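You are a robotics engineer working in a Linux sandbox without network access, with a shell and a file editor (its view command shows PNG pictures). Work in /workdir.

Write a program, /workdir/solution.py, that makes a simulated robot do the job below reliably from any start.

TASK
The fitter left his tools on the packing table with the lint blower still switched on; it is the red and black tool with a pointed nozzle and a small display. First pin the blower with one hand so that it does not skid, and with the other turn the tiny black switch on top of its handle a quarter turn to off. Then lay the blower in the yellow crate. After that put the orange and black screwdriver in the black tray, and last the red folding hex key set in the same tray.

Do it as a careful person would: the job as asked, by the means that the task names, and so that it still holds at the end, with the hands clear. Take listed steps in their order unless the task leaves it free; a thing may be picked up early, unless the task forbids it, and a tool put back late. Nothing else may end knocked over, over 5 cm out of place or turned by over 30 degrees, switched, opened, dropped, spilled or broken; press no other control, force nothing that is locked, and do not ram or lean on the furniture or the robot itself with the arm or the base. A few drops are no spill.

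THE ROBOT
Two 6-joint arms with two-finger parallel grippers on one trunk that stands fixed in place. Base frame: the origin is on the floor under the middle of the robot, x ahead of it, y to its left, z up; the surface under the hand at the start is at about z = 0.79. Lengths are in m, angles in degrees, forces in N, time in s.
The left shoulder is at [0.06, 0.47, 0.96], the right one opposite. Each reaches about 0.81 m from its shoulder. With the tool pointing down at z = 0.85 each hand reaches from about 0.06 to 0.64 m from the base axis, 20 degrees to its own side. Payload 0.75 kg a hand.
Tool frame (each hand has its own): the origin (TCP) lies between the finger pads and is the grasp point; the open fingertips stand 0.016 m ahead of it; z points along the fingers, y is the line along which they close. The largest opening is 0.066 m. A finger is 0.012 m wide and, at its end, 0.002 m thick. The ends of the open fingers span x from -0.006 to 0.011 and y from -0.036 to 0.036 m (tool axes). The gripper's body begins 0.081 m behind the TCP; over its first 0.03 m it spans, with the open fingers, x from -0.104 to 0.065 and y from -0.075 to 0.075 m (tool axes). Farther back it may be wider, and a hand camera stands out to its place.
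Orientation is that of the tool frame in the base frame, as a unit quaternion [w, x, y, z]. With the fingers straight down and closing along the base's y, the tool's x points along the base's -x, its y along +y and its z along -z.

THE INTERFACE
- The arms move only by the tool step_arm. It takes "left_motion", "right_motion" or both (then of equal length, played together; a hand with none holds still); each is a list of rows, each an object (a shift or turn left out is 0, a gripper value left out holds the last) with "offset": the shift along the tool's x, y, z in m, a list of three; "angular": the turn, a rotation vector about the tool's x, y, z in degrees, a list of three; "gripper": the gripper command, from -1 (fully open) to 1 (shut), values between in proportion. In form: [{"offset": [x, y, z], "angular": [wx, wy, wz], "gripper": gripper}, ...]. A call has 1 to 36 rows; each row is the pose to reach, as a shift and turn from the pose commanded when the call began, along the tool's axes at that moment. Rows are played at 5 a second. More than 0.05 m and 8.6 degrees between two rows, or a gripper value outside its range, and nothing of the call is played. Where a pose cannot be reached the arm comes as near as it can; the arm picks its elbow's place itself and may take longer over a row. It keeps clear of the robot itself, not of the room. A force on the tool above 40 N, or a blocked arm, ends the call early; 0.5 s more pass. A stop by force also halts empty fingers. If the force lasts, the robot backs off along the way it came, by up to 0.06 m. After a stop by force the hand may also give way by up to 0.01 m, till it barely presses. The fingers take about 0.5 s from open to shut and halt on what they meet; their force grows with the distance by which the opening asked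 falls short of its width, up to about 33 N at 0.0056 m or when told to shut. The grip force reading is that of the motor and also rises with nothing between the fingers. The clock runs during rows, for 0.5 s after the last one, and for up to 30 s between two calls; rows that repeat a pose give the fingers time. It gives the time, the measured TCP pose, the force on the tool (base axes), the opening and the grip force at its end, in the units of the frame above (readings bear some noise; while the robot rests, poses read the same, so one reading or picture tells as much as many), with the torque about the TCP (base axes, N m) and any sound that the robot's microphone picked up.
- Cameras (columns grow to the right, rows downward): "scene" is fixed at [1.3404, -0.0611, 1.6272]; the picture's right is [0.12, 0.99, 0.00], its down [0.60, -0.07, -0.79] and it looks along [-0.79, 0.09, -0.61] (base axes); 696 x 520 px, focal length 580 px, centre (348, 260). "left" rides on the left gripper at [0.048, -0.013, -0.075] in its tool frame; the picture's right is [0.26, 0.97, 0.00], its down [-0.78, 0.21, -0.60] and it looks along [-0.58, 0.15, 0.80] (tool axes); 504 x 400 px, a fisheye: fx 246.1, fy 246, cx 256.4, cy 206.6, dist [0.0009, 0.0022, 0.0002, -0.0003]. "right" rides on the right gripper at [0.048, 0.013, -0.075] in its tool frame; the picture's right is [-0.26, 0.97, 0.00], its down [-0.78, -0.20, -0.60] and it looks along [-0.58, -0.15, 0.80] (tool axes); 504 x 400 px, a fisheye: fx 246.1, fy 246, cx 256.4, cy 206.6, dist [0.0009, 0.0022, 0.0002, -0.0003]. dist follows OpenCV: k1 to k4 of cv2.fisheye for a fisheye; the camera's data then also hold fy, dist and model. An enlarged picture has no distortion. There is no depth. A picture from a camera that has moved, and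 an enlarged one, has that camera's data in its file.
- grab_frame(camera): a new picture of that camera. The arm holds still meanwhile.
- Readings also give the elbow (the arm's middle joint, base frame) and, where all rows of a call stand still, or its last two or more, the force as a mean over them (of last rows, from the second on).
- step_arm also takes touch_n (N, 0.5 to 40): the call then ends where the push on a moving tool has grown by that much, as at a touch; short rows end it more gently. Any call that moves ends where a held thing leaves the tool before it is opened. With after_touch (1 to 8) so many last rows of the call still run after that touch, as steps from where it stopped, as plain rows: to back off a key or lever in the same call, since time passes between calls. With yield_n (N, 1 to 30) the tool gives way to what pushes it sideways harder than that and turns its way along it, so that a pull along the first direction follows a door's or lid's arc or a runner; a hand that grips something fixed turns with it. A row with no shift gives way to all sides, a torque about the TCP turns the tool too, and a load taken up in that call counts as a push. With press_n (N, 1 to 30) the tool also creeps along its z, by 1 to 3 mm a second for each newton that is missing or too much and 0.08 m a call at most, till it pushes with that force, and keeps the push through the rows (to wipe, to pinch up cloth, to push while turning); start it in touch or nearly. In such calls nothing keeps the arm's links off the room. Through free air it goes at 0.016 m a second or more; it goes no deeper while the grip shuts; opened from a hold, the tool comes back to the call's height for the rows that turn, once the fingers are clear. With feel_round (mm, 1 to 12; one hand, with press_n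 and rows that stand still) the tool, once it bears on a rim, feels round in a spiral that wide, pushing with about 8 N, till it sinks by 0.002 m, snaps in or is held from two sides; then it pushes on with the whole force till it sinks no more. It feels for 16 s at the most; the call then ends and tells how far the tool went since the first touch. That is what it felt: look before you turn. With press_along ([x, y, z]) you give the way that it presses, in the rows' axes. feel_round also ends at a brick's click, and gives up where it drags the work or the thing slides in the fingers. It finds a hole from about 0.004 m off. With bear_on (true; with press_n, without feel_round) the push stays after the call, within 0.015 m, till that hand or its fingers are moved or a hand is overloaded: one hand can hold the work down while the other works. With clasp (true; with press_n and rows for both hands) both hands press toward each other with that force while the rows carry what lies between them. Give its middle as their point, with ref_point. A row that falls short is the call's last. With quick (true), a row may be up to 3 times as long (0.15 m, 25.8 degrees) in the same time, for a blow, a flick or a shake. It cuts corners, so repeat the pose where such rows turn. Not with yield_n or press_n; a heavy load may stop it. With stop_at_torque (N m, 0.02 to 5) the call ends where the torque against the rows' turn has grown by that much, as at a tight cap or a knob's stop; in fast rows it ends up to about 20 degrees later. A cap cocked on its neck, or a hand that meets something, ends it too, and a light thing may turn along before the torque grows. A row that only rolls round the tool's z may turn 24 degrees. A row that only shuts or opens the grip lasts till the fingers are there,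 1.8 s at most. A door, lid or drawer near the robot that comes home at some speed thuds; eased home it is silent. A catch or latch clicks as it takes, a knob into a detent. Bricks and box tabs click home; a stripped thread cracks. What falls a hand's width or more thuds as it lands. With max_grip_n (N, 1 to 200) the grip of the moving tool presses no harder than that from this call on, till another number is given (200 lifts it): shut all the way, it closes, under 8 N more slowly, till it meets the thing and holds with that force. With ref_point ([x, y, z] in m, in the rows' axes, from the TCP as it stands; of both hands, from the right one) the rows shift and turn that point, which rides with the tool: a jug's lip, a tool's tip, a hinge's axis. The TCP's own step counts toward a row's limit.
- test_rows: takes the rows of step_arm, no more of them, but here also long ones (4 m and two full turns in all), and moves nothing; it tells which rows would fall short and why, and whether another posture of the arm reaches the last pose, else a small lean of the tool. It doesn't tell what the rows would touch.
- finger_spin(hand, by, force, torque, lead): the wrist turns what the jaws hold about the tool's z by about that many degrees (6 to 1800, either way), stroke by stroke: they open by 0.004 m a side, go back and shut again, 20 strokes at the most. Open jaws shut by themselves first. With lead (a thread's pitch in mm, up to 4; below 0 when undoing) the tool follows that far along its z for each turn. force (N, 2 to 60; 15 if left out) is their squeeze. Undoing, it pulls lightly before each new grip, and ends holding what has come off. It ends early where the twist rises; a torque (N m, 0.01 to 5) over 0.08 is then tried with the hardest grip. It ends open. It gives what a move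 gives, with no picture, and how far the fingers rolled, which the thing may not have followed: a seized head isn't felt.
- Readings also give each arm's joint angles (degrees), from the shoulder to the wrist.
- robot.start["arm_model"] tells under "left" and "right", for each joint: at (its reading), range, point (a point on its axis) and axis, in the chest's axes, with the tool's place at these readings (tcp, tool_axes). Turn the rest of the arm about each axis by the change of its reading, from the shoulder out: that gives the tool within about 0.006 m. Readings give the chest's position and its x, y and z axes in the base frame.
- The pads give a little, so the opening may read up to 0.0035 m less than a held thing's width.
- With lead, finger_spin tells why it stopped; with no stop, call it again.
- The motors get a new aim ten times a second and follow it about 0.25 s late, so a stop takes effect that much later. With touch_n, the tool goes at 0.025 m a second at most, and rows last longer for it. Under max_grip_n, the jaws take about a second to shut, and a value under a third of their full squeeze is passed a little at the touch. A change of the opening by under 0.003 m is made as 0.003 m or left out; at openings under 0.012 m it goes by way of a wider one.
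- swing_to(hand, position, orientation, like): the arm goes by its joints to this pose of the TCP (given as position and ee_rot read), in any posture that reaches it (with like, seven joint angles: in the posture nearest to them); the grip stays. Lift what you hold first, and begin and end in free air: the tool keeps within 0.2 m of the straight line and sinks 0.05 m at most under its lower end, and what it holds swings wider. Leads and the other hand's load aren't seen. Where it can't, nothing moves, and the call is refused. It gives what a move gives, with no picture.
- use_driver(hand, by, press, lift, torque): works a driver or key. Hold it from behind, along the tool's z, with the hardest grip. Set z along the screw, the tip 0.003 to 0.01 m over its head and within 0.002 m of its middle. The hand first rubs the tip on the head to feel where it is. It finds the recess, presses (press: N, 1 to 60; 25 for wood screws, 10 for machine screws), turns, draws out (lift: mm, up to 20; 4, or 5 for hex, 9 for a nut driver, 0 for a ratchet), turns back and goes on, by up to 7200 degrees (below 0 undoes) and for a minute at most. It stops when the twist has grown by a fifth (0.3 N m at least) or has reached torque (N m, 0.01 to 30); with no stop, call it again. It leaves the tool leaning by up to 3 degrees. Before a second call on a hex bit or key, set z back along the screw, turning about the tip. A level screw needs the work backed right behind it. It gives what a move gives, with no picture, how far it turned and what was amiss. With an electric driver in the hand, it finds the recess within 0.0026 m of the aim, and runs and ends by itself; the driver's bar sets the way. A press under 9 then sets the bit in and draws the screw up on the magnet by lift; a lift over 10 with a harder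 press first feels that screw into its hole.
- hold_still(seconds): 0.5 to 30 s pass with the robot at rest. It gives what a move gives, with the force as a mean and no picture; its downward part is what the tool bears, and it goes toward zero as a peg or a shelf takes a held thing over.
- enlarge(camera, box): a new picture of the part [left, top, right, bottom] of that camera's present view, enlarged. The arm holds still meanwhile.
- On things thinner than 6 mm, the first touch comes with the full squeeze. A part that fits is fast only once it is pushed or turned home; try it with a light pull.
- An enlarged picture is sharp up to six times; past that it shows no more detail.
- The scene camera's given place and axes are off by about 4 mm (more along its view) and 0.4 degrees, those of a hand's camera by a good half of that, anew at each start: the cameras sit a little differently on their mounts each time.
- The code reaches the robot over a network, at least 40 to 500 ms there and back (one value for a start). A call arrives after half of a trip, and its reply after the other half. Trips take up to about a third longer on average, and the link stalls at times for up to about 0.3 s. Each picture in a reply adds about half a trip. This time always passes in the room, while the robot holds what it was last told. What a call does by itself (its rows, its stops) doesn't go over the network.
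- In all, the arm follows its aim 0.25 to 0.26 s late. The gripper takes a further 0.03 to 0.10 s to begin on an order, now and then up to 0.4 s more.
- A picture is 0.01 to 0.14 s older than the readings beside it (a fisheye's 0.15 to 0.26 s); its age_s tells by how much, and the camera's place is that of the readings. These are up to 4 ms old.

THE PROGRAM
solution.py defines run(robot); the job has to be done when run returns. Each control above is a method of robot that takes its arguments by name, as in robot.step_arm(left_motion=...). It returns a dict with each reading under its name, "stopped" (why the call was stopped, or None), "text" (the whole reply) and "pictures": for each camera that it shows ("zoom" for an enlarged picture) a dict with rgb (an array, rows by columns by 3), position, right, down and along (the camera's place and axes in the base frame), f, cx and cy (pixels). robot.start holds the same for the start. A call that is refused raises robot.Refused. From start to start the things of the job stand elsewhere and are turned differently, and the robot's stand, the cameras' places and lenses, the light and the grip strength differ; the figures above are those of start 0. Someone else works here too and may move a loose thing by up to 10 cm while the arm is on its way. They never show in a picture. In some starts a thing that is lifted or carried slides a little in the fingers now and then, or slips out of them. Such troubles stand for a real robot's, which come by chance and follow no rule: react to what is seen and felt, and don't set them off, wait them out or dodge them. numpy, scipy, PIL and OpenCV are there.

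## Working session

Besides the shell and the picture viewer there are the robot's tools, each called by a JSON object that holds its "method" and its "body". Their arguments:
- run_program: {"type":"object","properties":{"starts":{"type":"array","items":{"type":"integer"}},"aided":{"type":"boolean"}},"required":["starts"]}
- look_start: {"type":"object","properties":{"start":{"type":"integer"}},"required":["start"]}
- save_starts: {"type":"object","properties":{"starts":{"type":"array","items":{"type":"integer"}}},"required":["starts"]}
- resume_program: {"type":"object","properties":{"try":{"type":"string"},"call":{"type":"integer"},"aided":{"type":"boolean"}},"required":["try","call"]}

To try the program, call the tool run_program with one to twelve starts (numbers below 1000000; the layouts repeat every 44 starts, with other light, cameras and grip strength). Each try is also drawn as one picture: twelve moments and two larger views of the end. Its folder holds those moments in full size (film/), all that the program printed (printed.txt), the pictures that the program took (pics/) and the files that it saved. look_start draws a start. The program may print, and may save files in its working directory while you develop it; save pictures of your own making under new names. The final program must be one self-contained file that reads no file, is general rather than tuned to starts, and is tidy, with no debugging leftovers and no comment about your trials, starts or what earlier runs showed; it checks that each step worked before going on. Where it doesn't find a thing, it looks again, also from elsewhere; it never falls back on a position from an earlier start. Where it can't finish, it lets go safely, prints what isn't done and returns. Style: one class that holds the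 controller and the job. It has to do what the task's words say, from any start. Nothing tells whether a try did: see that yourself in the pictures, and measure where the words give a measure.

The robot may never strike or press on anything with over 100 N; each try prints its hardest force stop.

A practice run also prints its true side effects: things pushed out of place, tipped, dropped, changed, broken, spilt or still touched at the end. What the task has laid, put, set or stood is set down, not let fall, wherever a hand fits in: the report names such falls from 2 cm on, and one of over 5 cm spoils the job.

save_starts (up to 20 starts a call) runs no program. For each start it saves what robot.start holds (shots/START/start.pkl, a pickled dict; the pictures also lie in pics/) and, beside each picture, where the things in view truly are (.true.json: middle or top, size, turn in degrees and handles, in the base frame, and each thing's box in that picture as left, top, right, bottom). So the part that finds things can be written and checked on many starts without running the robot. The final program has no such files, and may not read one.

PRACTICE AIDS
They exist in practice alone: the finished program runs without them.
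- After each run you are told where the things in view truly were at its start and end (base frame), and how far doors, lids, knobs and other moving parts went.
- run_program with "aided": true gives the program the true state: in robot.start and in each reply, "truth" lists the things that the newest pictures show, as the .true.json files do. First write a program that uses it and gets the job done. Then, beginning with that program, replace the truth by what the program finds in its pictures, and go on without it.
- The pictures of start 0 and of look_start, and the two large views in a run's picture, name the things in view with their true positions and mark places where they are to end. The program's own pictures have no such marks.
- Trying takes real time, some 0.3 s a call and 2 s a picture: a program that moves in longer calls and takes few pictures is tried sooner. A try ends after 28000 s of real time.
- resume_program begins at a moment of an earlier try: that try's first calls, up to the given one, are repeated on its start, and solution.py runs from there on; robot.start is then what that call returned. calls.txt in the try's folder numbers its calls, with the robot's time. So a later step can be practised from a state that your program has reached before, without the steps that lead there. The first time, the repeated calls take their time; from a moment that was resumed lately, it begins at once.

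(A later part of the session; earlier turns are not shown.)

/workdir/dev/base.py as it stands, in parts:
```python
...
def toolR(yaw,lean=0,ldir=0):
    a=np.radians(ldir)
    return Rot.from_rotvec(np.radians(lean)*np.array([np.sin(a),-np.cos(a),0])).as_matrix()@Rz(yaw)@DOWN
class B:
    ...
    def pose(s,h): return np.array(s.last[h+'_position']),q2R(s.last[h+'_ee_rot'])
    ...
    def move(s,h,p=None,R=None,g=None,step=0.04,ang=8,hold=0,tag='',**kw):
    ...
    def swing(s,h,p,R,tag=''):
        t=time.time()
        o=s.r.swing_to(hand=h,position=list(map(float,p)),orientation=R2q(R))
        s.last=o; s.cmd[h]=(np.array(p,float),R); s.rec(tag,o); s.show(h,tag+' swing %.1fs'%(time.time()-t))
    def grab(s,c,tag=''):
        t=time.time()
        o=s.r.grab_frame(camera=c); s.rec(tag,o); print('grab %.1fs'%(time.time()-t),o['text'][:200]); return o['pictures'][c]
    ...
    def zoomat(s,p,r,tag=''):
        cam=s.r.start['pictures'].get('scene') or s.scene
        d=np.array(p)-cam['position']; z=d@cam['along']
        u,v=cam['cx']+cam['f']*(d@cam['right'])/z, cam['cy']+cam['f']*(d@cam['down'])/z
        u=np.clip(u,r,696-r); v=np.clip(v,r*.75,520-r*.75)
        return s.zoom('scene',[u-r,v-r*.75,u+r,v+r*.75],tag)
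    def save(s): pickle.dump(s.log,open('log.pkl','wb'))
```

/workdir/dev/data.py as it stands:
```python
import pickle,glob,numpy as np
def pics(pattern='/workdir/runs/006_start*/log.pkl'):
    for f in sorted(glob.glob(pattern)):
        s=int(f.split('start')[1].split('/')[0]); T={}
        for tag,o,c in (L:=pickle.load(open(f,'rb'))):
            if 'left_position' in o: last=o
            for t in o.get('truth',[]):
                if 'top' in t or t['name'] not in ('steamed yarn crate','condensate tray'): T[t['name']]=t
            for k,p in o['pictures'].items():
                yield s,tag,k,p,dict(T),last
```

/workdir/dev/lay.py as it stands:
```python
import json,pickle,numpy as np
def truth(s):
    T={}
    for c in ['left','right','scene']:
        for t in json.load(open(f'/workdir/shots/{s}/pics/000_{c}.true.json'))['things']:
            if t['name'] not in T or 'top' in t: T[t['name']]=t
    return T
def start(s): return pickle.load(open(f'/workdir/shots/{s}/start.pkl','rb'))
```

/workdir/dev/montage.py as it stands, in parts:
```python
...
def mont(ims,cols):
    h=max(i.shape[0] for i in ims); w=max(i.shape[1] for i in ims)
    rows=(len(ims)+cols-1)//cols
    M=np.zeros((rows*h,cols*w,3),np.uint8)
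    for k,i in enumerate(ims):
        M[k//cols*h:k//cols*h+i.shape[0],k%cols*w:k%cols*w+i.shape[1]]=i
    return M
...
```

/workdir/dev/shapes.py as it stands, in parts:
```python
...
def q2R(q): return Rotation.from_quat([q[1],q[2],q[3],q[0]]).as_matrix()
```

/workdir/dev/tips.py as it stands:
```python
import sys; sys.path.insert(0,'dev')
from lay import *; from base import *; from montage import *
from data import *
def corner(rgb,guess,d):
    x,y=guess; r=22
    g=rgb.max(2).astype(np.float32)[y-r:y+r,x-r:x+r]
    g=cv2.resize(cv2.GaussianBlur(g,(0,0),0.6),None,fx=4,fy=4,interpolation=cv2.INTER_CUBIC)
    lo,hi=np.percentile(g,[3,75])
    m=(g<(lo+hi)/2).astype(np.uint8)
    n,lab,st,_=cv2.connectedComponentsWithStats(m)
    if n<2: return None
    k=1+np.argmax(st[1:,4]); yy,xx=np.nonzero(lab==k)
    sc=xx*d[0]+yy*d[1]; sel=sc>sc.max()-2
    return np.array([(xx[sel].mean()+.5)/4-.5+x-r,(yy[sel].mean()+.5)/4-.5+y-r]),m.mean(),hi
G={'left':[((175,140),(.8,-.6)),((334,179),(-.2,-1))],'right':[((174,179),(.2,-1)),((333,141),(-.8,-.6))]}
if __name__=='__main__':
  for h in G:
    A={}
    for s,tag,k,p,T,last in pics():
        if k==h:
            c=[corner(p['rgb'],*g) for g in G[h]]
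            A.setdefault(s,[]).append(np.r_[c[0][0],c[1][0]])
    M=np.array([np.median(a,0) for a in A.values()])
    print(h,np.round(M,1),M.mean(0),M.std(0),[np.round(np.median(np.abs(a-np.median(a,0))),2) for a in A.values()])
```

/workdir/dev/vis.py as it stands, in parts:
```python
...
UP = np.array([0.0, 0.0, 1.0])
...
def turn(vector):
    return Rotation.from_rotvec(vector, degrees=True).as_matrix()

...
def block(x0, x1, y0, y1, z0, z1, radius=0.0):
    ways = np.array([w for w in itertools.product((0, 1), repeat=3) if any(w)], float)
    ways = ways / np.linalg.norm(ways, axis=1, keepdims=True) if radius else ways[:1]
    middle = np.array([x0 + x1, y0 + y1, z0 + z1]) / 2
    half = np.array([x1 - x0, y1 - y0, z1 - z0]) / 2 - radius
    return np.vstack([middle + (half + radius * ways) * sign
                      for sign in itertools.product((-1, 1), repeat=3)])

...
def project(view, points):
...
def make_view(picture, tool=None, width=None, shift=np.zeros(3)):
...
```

View /workdir/dev/m.png

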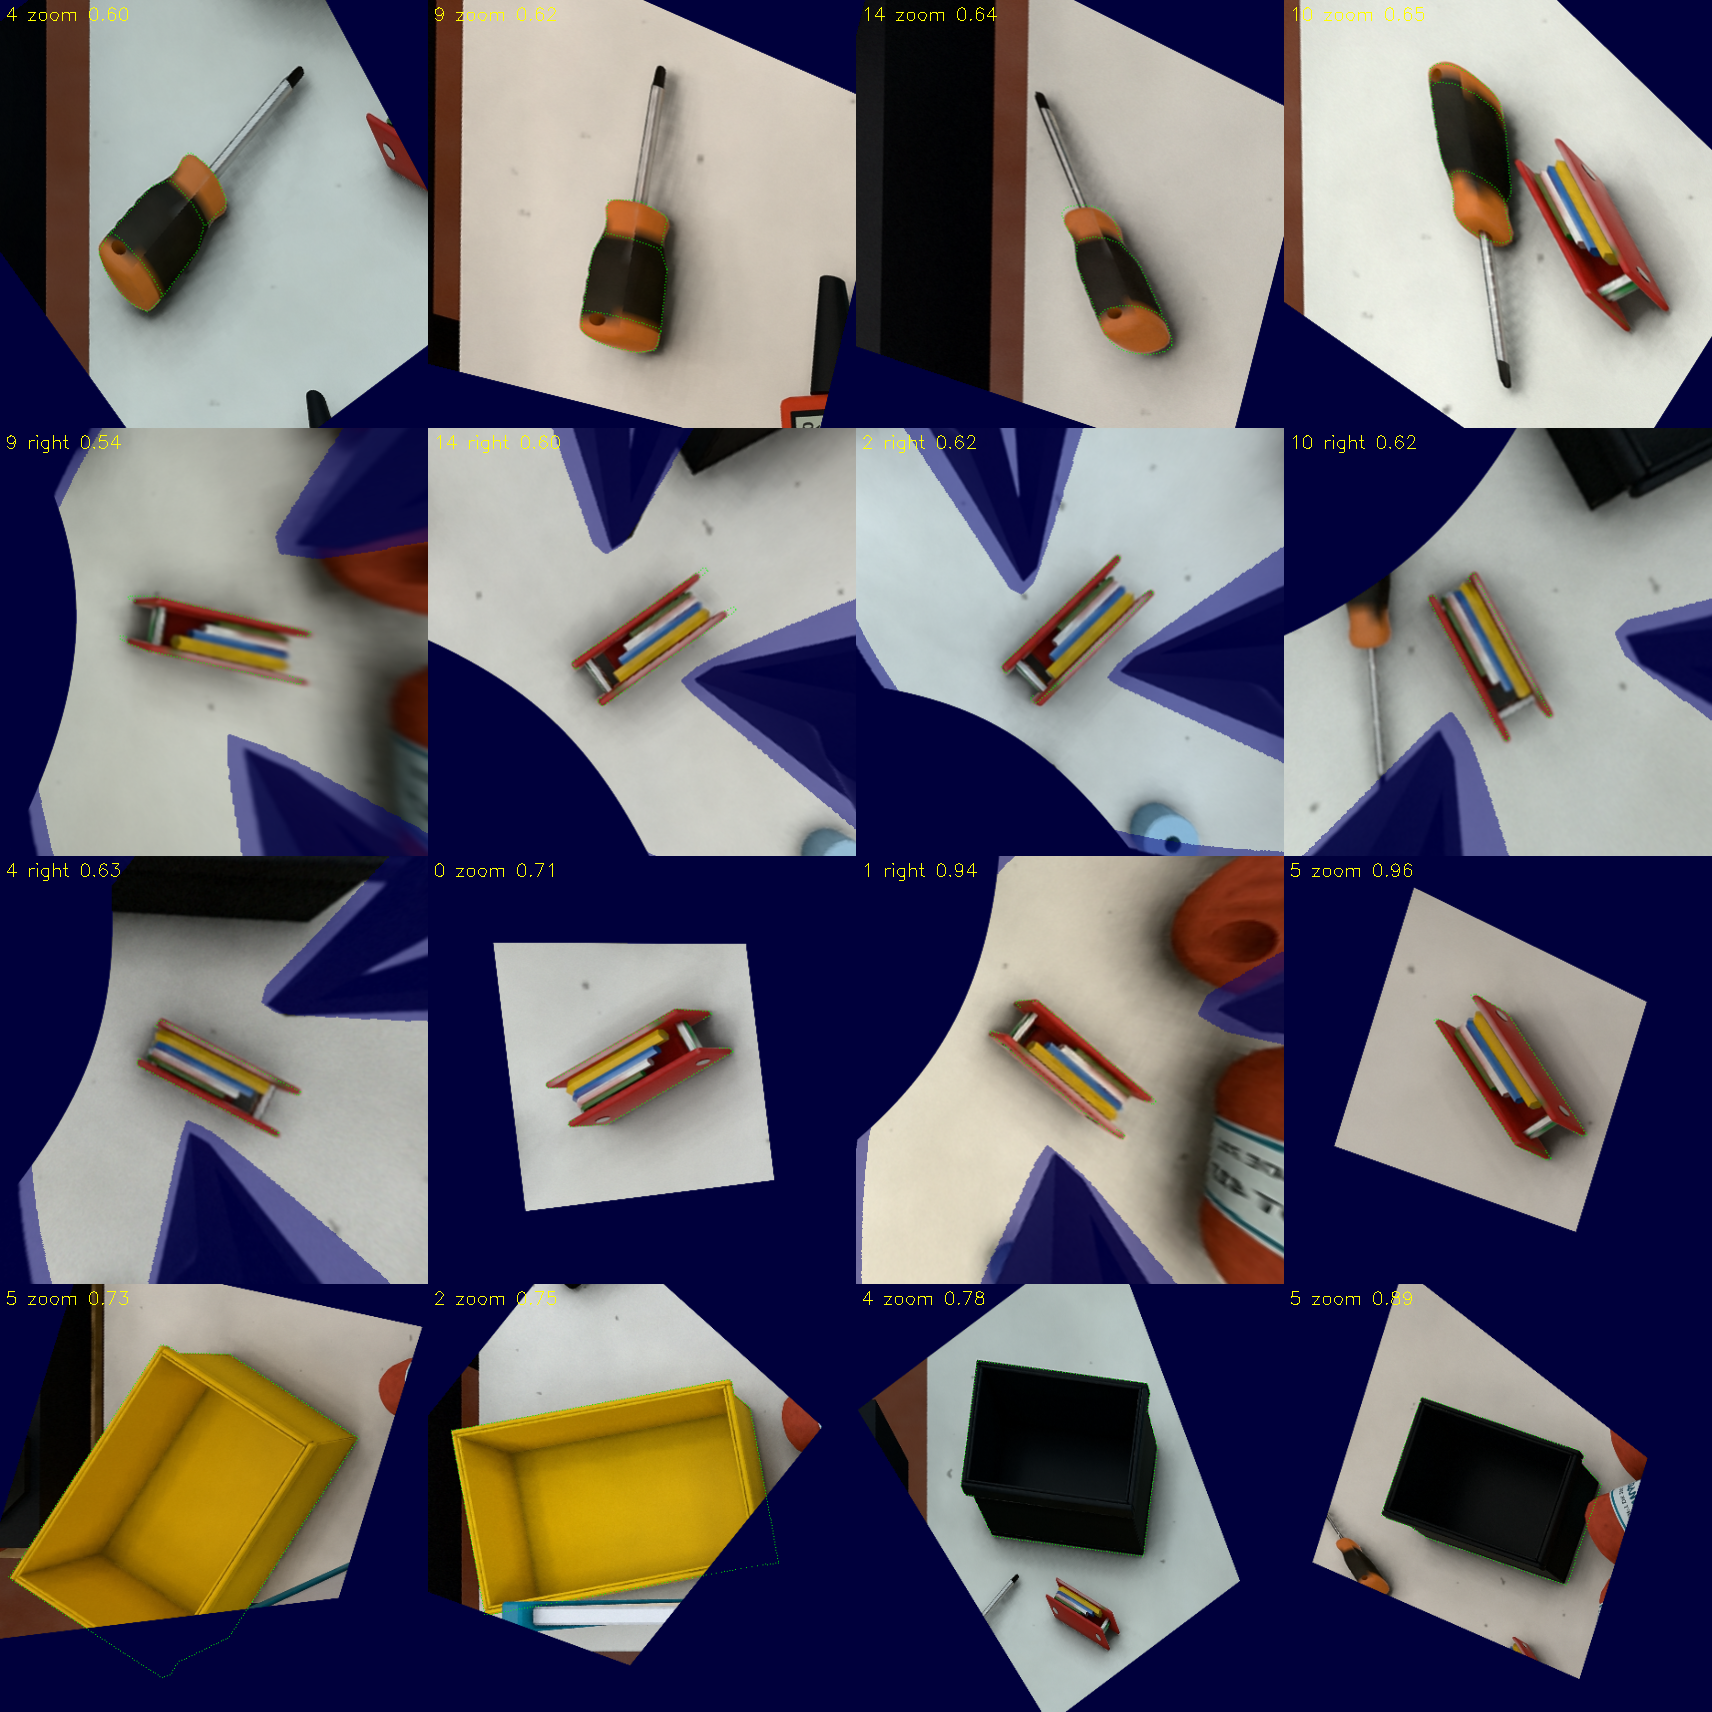

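```bash
cd /workdir
cat > dev/kin.py <<'E'
from vis import *
SH={'left':np.array([.06,.47,.96]),'right':np.array([.06,-.47,.96])}
L1,L2,L3=.3059,.3,.1997
FLANGE=np.array([[0,0,1],[0,1,0],[-1,0,0.]])
def ik(h,p,R):
    w=p-L3*R[:,2]-SH[h]; d=np.linalg.norm(w); a=np.degrees(np.arctan2(w[1],w[0]))
    bend=np.arccos(np.clip((d*d-L1*L1-L2*L2)/(2*L1*L2),-1,1))
    sh=-np.arcsin(w[2]/d)-np.arctan2(L2*np.sin(bend),L1+L2*np.cos(bend))
    F=turn(UP*a)@turn([0,np.degrees(sh+bend),0])
    e=Rotation.from_matrix(F.T@R@FLANGE.T).as_euler('XYX',degrees=True)
    return np.r_[a,np.degrees(sh),np.degrees(bend),e]
def fk(h,q):
    U=turn(UP*q[0])@turn([0,q[1],0]); F=U@turn([0,q[2],0])
    R=F@Rotation.from_euler('XYX',q[3:],degrees=True).as_matrix()@FLANGE
    return SH[h]+L1*U[:,0]+L2*F[:,0]+L3*R[:,2],R
E
cat > dev/lag.py <<'E'
from kin import *; from shapes import q2R
import pickle,glob
np.set_printoptions(precision=2,suppress=True,linewidth=200)
rows=[]
for f in sorted(glob.glob('../runs/00[56]_start*/log.pkl')):
    L=pickle.load(open(f,'rb')); bad=set(); prev={}; pc={}; s=int(f.split('start')[1].split('/')[0]); lastT=None
    for tag,o,c in L:
        b=[t for t in o.get('truth',[]) if t['name']=='lint blower']
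        if b and lastT is not None and np.abs(np.array(b[0]['centre'])-lastT).max()>.002: print('moved',s,tag,np.array(b[0]['centre'])-lastT,lo['left_position'],lo['right_position'])
        if b: lastT=np.array(b[0]['centre'])
        if 'left_position' not in o: continue
        lo=o
        for h in ('left','right'):
            if h+' hand out of reach' in o['text'] or o['stopped']: bad.add(h)
            q=ik(h,np.array(o[h+'_position']),q2R(o[h+'_ee_rot'])); qc=ik(h,*c[h])
            if h in prev and h not in bad and np.abs(qc-pc[h]).max()>1e-6:
                rows.append(np.r_[s,h=='left',q,q-prev[h],qc-q,np.linalg.norm((o[h+'_position']-SH[h])[:2])])
            prev[h]=q; pc[h]=qc
print(q,o['right_joint angles'])
A=np.array(rows); print(len(A))
for j in range(6):
    for sg in (1,-1):
        m=A[:,8+j]*sg>.3; v=A[m,14+j]
        print(j,sg,m.sum(),'lag %.2f sd %.2f'%(v.mean(),v.std()),np.percentile(v,[0,10,50,90,100]),'corr r',np.round(np.corrcoef(v,A[m,20])[0,1],2))
import matplotlib; 
E
cd dev; python3 lag.py 2>&1 | tail -32
```

```text
moved 0  [-0.06 -0.    0.  ] [0.4111, 0.0716, 0.9225] [0.1513, -0.2376, 1.0788]
moved 0 left lint blower [-0.01  0.    0.  ] [0.4123, 0.0707, 0.8683] [0.1513, -0.2376, 1.0788]
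moved 1  [-0.03 -0.02  0.  ] [0.3914, 0.1035, 0.9545] [0.1507, -0.2388, 1.0759]
moved 1 left lint blower [-0.03 -0.03  0.  ] [0.3927, 0.102, 0.9003] [0.1507, -0.2388, 1.0759]
moved 1 left lint blower [-0.02 -0.01  0.  ] [0.3927, 0.102, 0.9003] [0.1507, -0.2388, 1.0759]
moved 14  [-0.01 -0.01  0.  ] [0.3945, 0.1908, 0.9521] [0.1504, -0.2386, 1.0787]
moved 14 left lint blower [-0.03 -0.02  0.  ] [0.3952, 0.1909, 0.8965] [0.1504, -0.2386, 1.0787]
moved 14 left lint blower [-0.01 -0.01  0.  ] [0.3952, 0.1909, 0.8965] [0.1504, -0.2386, 1.0787]
moved 14  [-0.02 -0.02  0.  ] [0.3952, 0.1909, 0.8965] [0.1504, -0.2386, 1.0787]
moved 23  [-0.    0.01  0.  ] [0.3816, -0.0152, 0.804] [0.151, -0.238, 1.0785]
moved 4  [ 0.01 -0.01  0.  ] [0.4049, -0.0054, 0.8691] [0.15, -0.2413, 1.0779]
moved 5  [-0.01  0.01  0.  ] [0.4272, 0.0698, 0.823] [0.1518, -0.238, 1.0782]
moved 9  [ 0. -0.  0.] [0.4984, 0.0826, 0.8755] [0.1515, -0.2392, 1.0774]
[ 24.75 -31.26  17.13   0.45  74.36   7.  ] [24.7, 47.5, 0.0, 28.3, 0.5, 74.4, 6.9]
131
0 1 26 lag 0.06 sd 0.17 [-0.28 -0.14  0.05  0.29  0.32] corr r 0.47
0 -1 22 lag -0.03 sd 0.27 [-0.49 -0.28 -0.08  0.31  0.59] corr r -0.57
1 1 84 lag 0.47 sd 0.88 [-2.67 -0.45  0.51  1.09  4.19] corr r -0.23
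1 -1 29 lag -0.76 sd 0.65 [-2.35 -1.6  -0.71  0.07  0.79] corr r -0.11
2 1 67 lag 0.49 sd 0.50 [-0.44 -0.04  0.4   1.22  1.88] corr r 0.43
2 -1 54 lag -0.50 sd 1.51 [-7.32 -1.5  -0.37  1.19  2.44] corr r 0.16
3 1 9 lag -0.29 sd 0.34 [-0.99 -0.78 -0.21 -0.02  0.25] corr r 0.32
3 -1 13 lag 0.32 sd 0.27 [-0.38  0.14  0.33  0.68  0.76] corr r -0.68
4 1 30 lag 0.24 sd 1.10 [-1.27 -1.09  0.21  1.03  4.09] corr r -0.18
4 -1 88 lag -0.36 sd 0.42 [-1.27 -0.97 -0.36  0.19  0.6 ] corr r -0.44
5 1 27 lag 0.33 sd 0.26 [-0.23  0.08  0.34  0.64  0.98] corr r -0.2
5 -1 29 lag -0.34 sd 0.37 [-1.   -0.7  -0.4   0.17  0.73] corr r 0.17
Traceback (most recent call last):
  File "/workdir/dev/lag.py", line 25, in <module>
    import matplotlib;
    ^^^^^^^^^^^^^^^^^
ModuleNotFoundError: No module named 'matplotlib'
```

```bash
cd /workdir
cat > dev/e3.py <<'E'
def run(robot):
    import builtins
    f=open('out.txt','w'); global print
    print=lambda *a,**k: builtins.print(*a,**k,file=f,flush=True)
    b=B(robot); rng=np.random.default_rng(1); D=[]
    try:
        b.move('left',[0.15,.24,1.08],toolR(-68))
        h='right'
        for p,R in [([.33,-.3,.93],toolR(30)),([.45,-.15,.9],toolR(0)),([.40,.0,.9],toolR(60)),([.52,.0,.9],toolR(90,35,45))]:
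            b.move(h,np.array(p)+[-.02,-.02,.04],R); b.move(h,p,R)
            q0=ik(h,np.array(p),R)
            for s in [2.5,3.0,3.3,-2,-2.5,-2.8,0,2,2.5]:
                q=q0+s*np.array([1,.8,-1,1,1,1])
                b.move(h,*fk(h,q),step=.01,hold=0)
                D.append(np.r_[s,q,ik(h,*b.pose(h))])
        b.swing(h,*b.pose(h))
        b.swing(h,b.pose(h)[0]+[0,0,.003],b.pose(h)[1])
        for yaw,g in ((0,-1),(90,-1),(90,1),(180,0)):
            b.move(h,[.42,-.12,.90],toolR(yaw),g=g,hold=2)
            b.zoomat([.42,-.12,.99],100,'grip')
            b.grab(h)
    finally:
        b.save(); np.save('D.npy',D)
E
cat dev/base.py dev/vis.py <(tail -n +2 dev/kin.py) dev/e3.py > solution.py
```

```text
(no output)
```

{"method": "run_program", "body": {"starts": [1,2]}}

```text
start 1: the program ran to its end; ended at 81 s after 59 calls; force stops 0; side effects: none; picture: runs/007_start1/film.png
truly, at the start (base frame, m): lint blower middle [0.464, 0.063, 0.807], turned -31.0 degrees; lint blower switch middle [0.393, 0.105, 0.835], turned to 90.0 degrees (shut 0.0, open 90.0); steamed yarn crate top [0.515, 0.399, 0.794], turned -88.0 degrees; cross screwdriver middle [0.343, -0.519, 0.805], turned 103.0 degrees; condensate tray top [0.511, -0.538, 0.794], turned -89.0 degrees; hex key set middle [0.685, -0.243, 0.804], turned -138.0 degrees
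truly, at the end (base frame, m): lint blower middle [0.464, 0.063, 0.807], turned -31.0 degrees; lint blower switch middle [0.393, 0.105, 0.835], turned to 90.0 degrees (shut 0.0, open 90.0); steamed yarn crate top [0.515, 0.399, 0.794], turned -88.0 degrees; cross screwdriver middle [0.343, -0.519, 0.805], turned 103.0 degrees; condensate tray top [0.511, -0.538, 0.794], turned -89.0 degrees; hex key set middle [0.685, -0.243, 0.804], turned -138.0 degrees; wax ring middle [0.65, -0.087, 0.798], turned -90.0 degrees; rust yarn ball middle [0.829, -0.165, 0.839]; condensate tray middle [0.511, -0.538, 0.82], turned -89.0 degrees
truly, parts that move: lint blower switch turns from 0 (shut) to 90 (open) degrees: 90 at the start, 90 to 90 on the way, 90 at the end

start 2: the program ran to its end; ended at 66 s after 59 calls; force stops 0; side effects: none; picture: runs/007_start2/film.png
truly, at the start (base frame, m): lint blower middle [0.468, -0.015, 0.807], turned -34.0 degrees; lint blower switch middle [0.4, 0.031, 0.835], turned to 90.0 degrees (shut 0.0, open 90.0); steamed yarn crate top [0.495, 0.423, 0.794], turned 170.0 degrees; cross screwdriver middle [0.3, -0.221, 0.805], turned 31.0 degrees; condensate tray top [0.405, -0.51, 0.794], turned 63.0 degrees; hex key set middle [0.58, -0.177, 0.804], turned 135.0 degrees; condensate tray middle [0.405, -0.51, 0.82], turned 63.0 degrees
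truly, at the end (base frame, m): lint blower middle [0.404, -0.023, 0.807], turned -38.0 degrees; lint blower switch middle [0.338, 0.027, 0.835], turned to 90.0 degrees (shut 0.0, open 90.0); steamed yarn crate top [0.495, 0.423, 0.794], turned 170.0 degrees; cross screwdriver middle [0.3, -0.221, 0.805], turned 31.0 degrees; condensate tray top [0.405, -0.51, 0.794], turned 63.0 degrees; hex key set middle [0.58, -0.177, 0.804], turned 135.0 degrees; wax ring middle [0.65, -0.032, 0.798], turned -90.0 degrees; condensate tray middle [0.405, -0.51, 0.82], turned 63.0 degrees; rust yarn ball middle [0.829, -0.165, 0.839]
truly, parts that move: lint blower switch turns from 0 (shut) to 90 (open) degrees: 90 at the start, 90 to 90 on the way, 90 at the end
```

```bash
cd /workdir; python3 - <<'E'
import numpy as np
np.set_printoptions(precision=2,suppress=True,linewidth=200)
A=np.load('runs/007_start1/D.npy'); B=np.load('runs/007_start2/D.npy')
for i,(a,b) in enumerate(zip(A,B)):
    if i%9==0: print('q',a[1:7].round())
    print('%5.1f'%a[0],' '.join('%5.2f'%x for x in a[1:7]-a[7:]),' | ',' '.join('%5.2f'%x for x in b[1:7]-b[7:]))
E
grep -i -E "swing|reach" runs/007_start1/out.txt | cut -c1-150
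cat > dev/grip.py <<'E'
from shapes import *; from data import *; from montage import *
def gripper(w):
    B=[block(-.028,.022,-.075,.075,-.118,-.081),block(-.104,-.055,-.025,.025,-.14,-.081),block(-.06,-.02,-.02,.02,-.14,-.11),block(.045,.065,0,.026,-.1,-.075),block(-.025,.025,-.025,.025,-.22,-.11)]
    F=np.array([[.0075,0,.017],[0,0,.017],[.0075,.002,.017],[0,.002,.017],[.018,0,-.055],[-.026,0,-.055],[.018,.028,-.055],[-.022,.028,-.055],[.018,0,-.081],[-.026,0,-.081],[.018,.028,-.081],[-.022,.028,-.081]])
    return B+[(F+[0,w/2,0])*[1,s,1] for s in (1,-1)]
ims=[]
for s,tag,k,p,T,last in pics('/workdir/runs/007_start*/log.pkl'):
    if tag=='grip':
        v=make_view(p); im=(255*(p['rgb'][:,:,::-1]/255.)**.5).astype(np.uint8)
        P,R=np.array(last['right_position']),q2R(last['right_ee_rot'])
        for b in gripper(last['right_width']):
            px=project(v,P+b@R.T); cv2.polylines(im,[cv2.convexHull(px.astype(np.int32))],True,(0,255,0),1)
        ims.append(im[20:500,130:560])
cv2.imwrite('m.png',mont(ims,4))
E
cd dev; python3 grip.py
```

```text
q [ 35. -79. 104.   2.  66.   5.]
  2.5  0.19  0.68 -0.41  0.24  0.39  0.31  |   0.29  0.77 -0.64  0.32  0.39  0.27
  3.0  0.15  0.68 -0.38  0.23  0.22  0.03  |   0.17  0.52 -0.38  0.38  0.09 -0.15
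  3.3  0.20  0.43 -0.15  0.08  0.03  0.36  |   0.16  0.68 -0.62  0.35  0.28 -0.14
 -2.0 -0.16 -1.28  0.49 -0.23 -0.29 -0.24  |  -0.08 -1.03  0.36 -0.32 -0.28 -0.12
 -2.5  0.05 -1.19  0.28 -0.60 -0.10  0.27  |  -0.21 -1.02  0.48 -0.19 -0.46  0.05
 -2.8 -0.15 -1.38  0.51 -0.21 -0.30 -0.02  |  -0.43 -0.90  0.41  0.14 -0.42 -0.34
  0.0  0.07  0.60 -0.28  0.15  0.12 -0.09  |   0.14  0.70 -0.47  0.39  0.14  0.13
  2.0  0.22  0.89 -0.67  0.19  0.48  0.42  |   0.12  0.79 -0.59  0.51  0.29  0.18
  2.5  0.14  0.77 -0.70  0.40  0.66  0.21  |   0.18  0.67 -0.48  0.51  0.14 -0.03
q [ 42. -43.  58.   2.  77.  42.]
  2.5  0.21  0.30 -0.20  0.35  0.23  0.26  |   0.23  0.52 -0.61  0.44  0.19 -0.08
  3.0  0.25  0.42 -0.21  0.20  0.02  0.43  |   0.13  0.48 -0.53  0.53  0.15  0.02
  3.3  0.20  0.42 -0.33  0.32  0.39  0.54  |   0.19  0.32 -0.21  0.50 -0.11  0.13
 -2.0 -0.12 -2.20  0.62 -0.14 -0.52 -0.20  |  -0.25 -2.08  0.79  0.17 -0.61 -0.53
 -2.5 -0.10 -2.02  0.35 -0.39 -0.12  0.07  |  -0.17 -1.95  0.66 -0.03 -0.62  0.02
 -2.8 -0.10 -2.11  0.55 -0.09 -0.46 -0.22  |  -0.17 -1.94  0.61 -0.04 -0.44 -0.18
  0.0  0.13  0.17 -0.18  0.33  0.04  0.39  |   0.19  0.23 -0.14  0.33 -0.05  0.45
  2.0  0.17  0.32 -0.14  0.34  0.10  0.22  |   0.20  0.33 -0.32  0.51  0.11  0.33
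  2.5  0.18  0.30 -0.11  0.44  0.07  0.32  |   0.14  0.48 -0.56  0.68  0.29 -0.11
q [ 57. -21.  18.   2.  96.  -3.]
  2.5  0.11 -0.26  0.83  0.65 -0.46  0.19  |   0.08  0.16 -0.26  1.01 -0.10  0.36
  3.0  0.12 -0.69  1.58  0.77 -0.84  0.30  |   0.17  0.14 -0.31  0.72  0.12  0.38
  3.3  0.22 -1.01  2.23  0.38 -1.22  0.30  |   0.18 -0.32  0.54  0.70 -0.37  0.33
 -2.0 -0.04 -3.13  1.90  0.12 -1.24 -0.06  |  -0.15 -2.87  1.42  0.27 -0.97 -0.32
 -2.5 -0.00 -3.09  1.60 -0.09 -0.97 -0.03  |  -0.23 -2.72  1.03  0.26 -0.80 -0.31
 -2.8 -0.13 -3.05  1.48  0.27 -1.01 -0.14  |  -0.18 -2.50  0.79  0.07 -0.44 -0.38
  0.0  0.20 -0.86 -0.08  0.40  0.13  0.12  |   0.16 -0.16  0.12  0.78 -0.18  0.31
  2.0  0.11 -0.75  1.71  0.63 -0.86  0.39  |   0.08  0.07 -0.25  0.78  0.08  0.25
  2.5  0.05 -0.84  1.79  0.80 -1.05  0.29  |   0.17  0.21 -0.35  0.61  0.13  0.42
q [ 48. -33.  46.   2.  44. -41.]
  2.5  0.08  0.18  0.00  0.61 -0.28  0.06  |   0.13  0.09 -0.09  0.78 -0.14  0.27
  3.0  0.20 -0.10  0.56  0.34 -0.70  0.38  |   0.24  0.16 -0.12  0.68 -0.29  0.09
  3.3  0.16 -0.11  0.66  0.46 -0.76  0.33  |   0.21  0.21 -0.33  0.56  0.05 -0.06
 -2.0 -0.06 -2.82  1.15 -0.22 -0.92 -0.07  |  -0.20 -2.29  0.69  0.37 -0.63 -0.46
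 -2.5 -0.07 -2.70  1.07 -0.07 -0.97 -0.19  |  -0.18 -2.39  0.91  0.32 -0.88 -0.44
 -2.8 -0.05 -2.76  1.26 -0.33 -1.18  0.22  |  -0.21 -2.36  0.78  0.47 -0.85 -0.32
  0.0  0.02 -0.31  0.22  0.79 -0.35 -0.40  |   0.21 -0.04 -0.50  0.59  0.10  0.39
  2.0  0.11  0.12 -0.00  0.57 -0.21  0.11  |   0.22  0.31 -0.57  0.38  0.07  0.15
  2.5  0.15 -0.03  0.31  0.52 -0.53  0.25  |   0.24  0.16 -0.09  0.18 -0.42  0.35
 swing 1.5s right t 63.6 p [0.4968 0.021  0.8856] err mm [-0.3 -1.  -5.1] deg [-0.4  0.4  0. ] F [1.0, 1.9, 4.7] T [-0.02, 0.05, 0.02] w 0.066 0.1 q [
 swing 1.3s right t 64.6 p [0.4956 0.02   0.8823] err mm [-1.2 -1.  -6.3] deg [-0.3  0.3 -0.1] F [-6.6, -7.1, 2.5] T [0.26, -0.25, -0.03] w 0.066 0.1 
```

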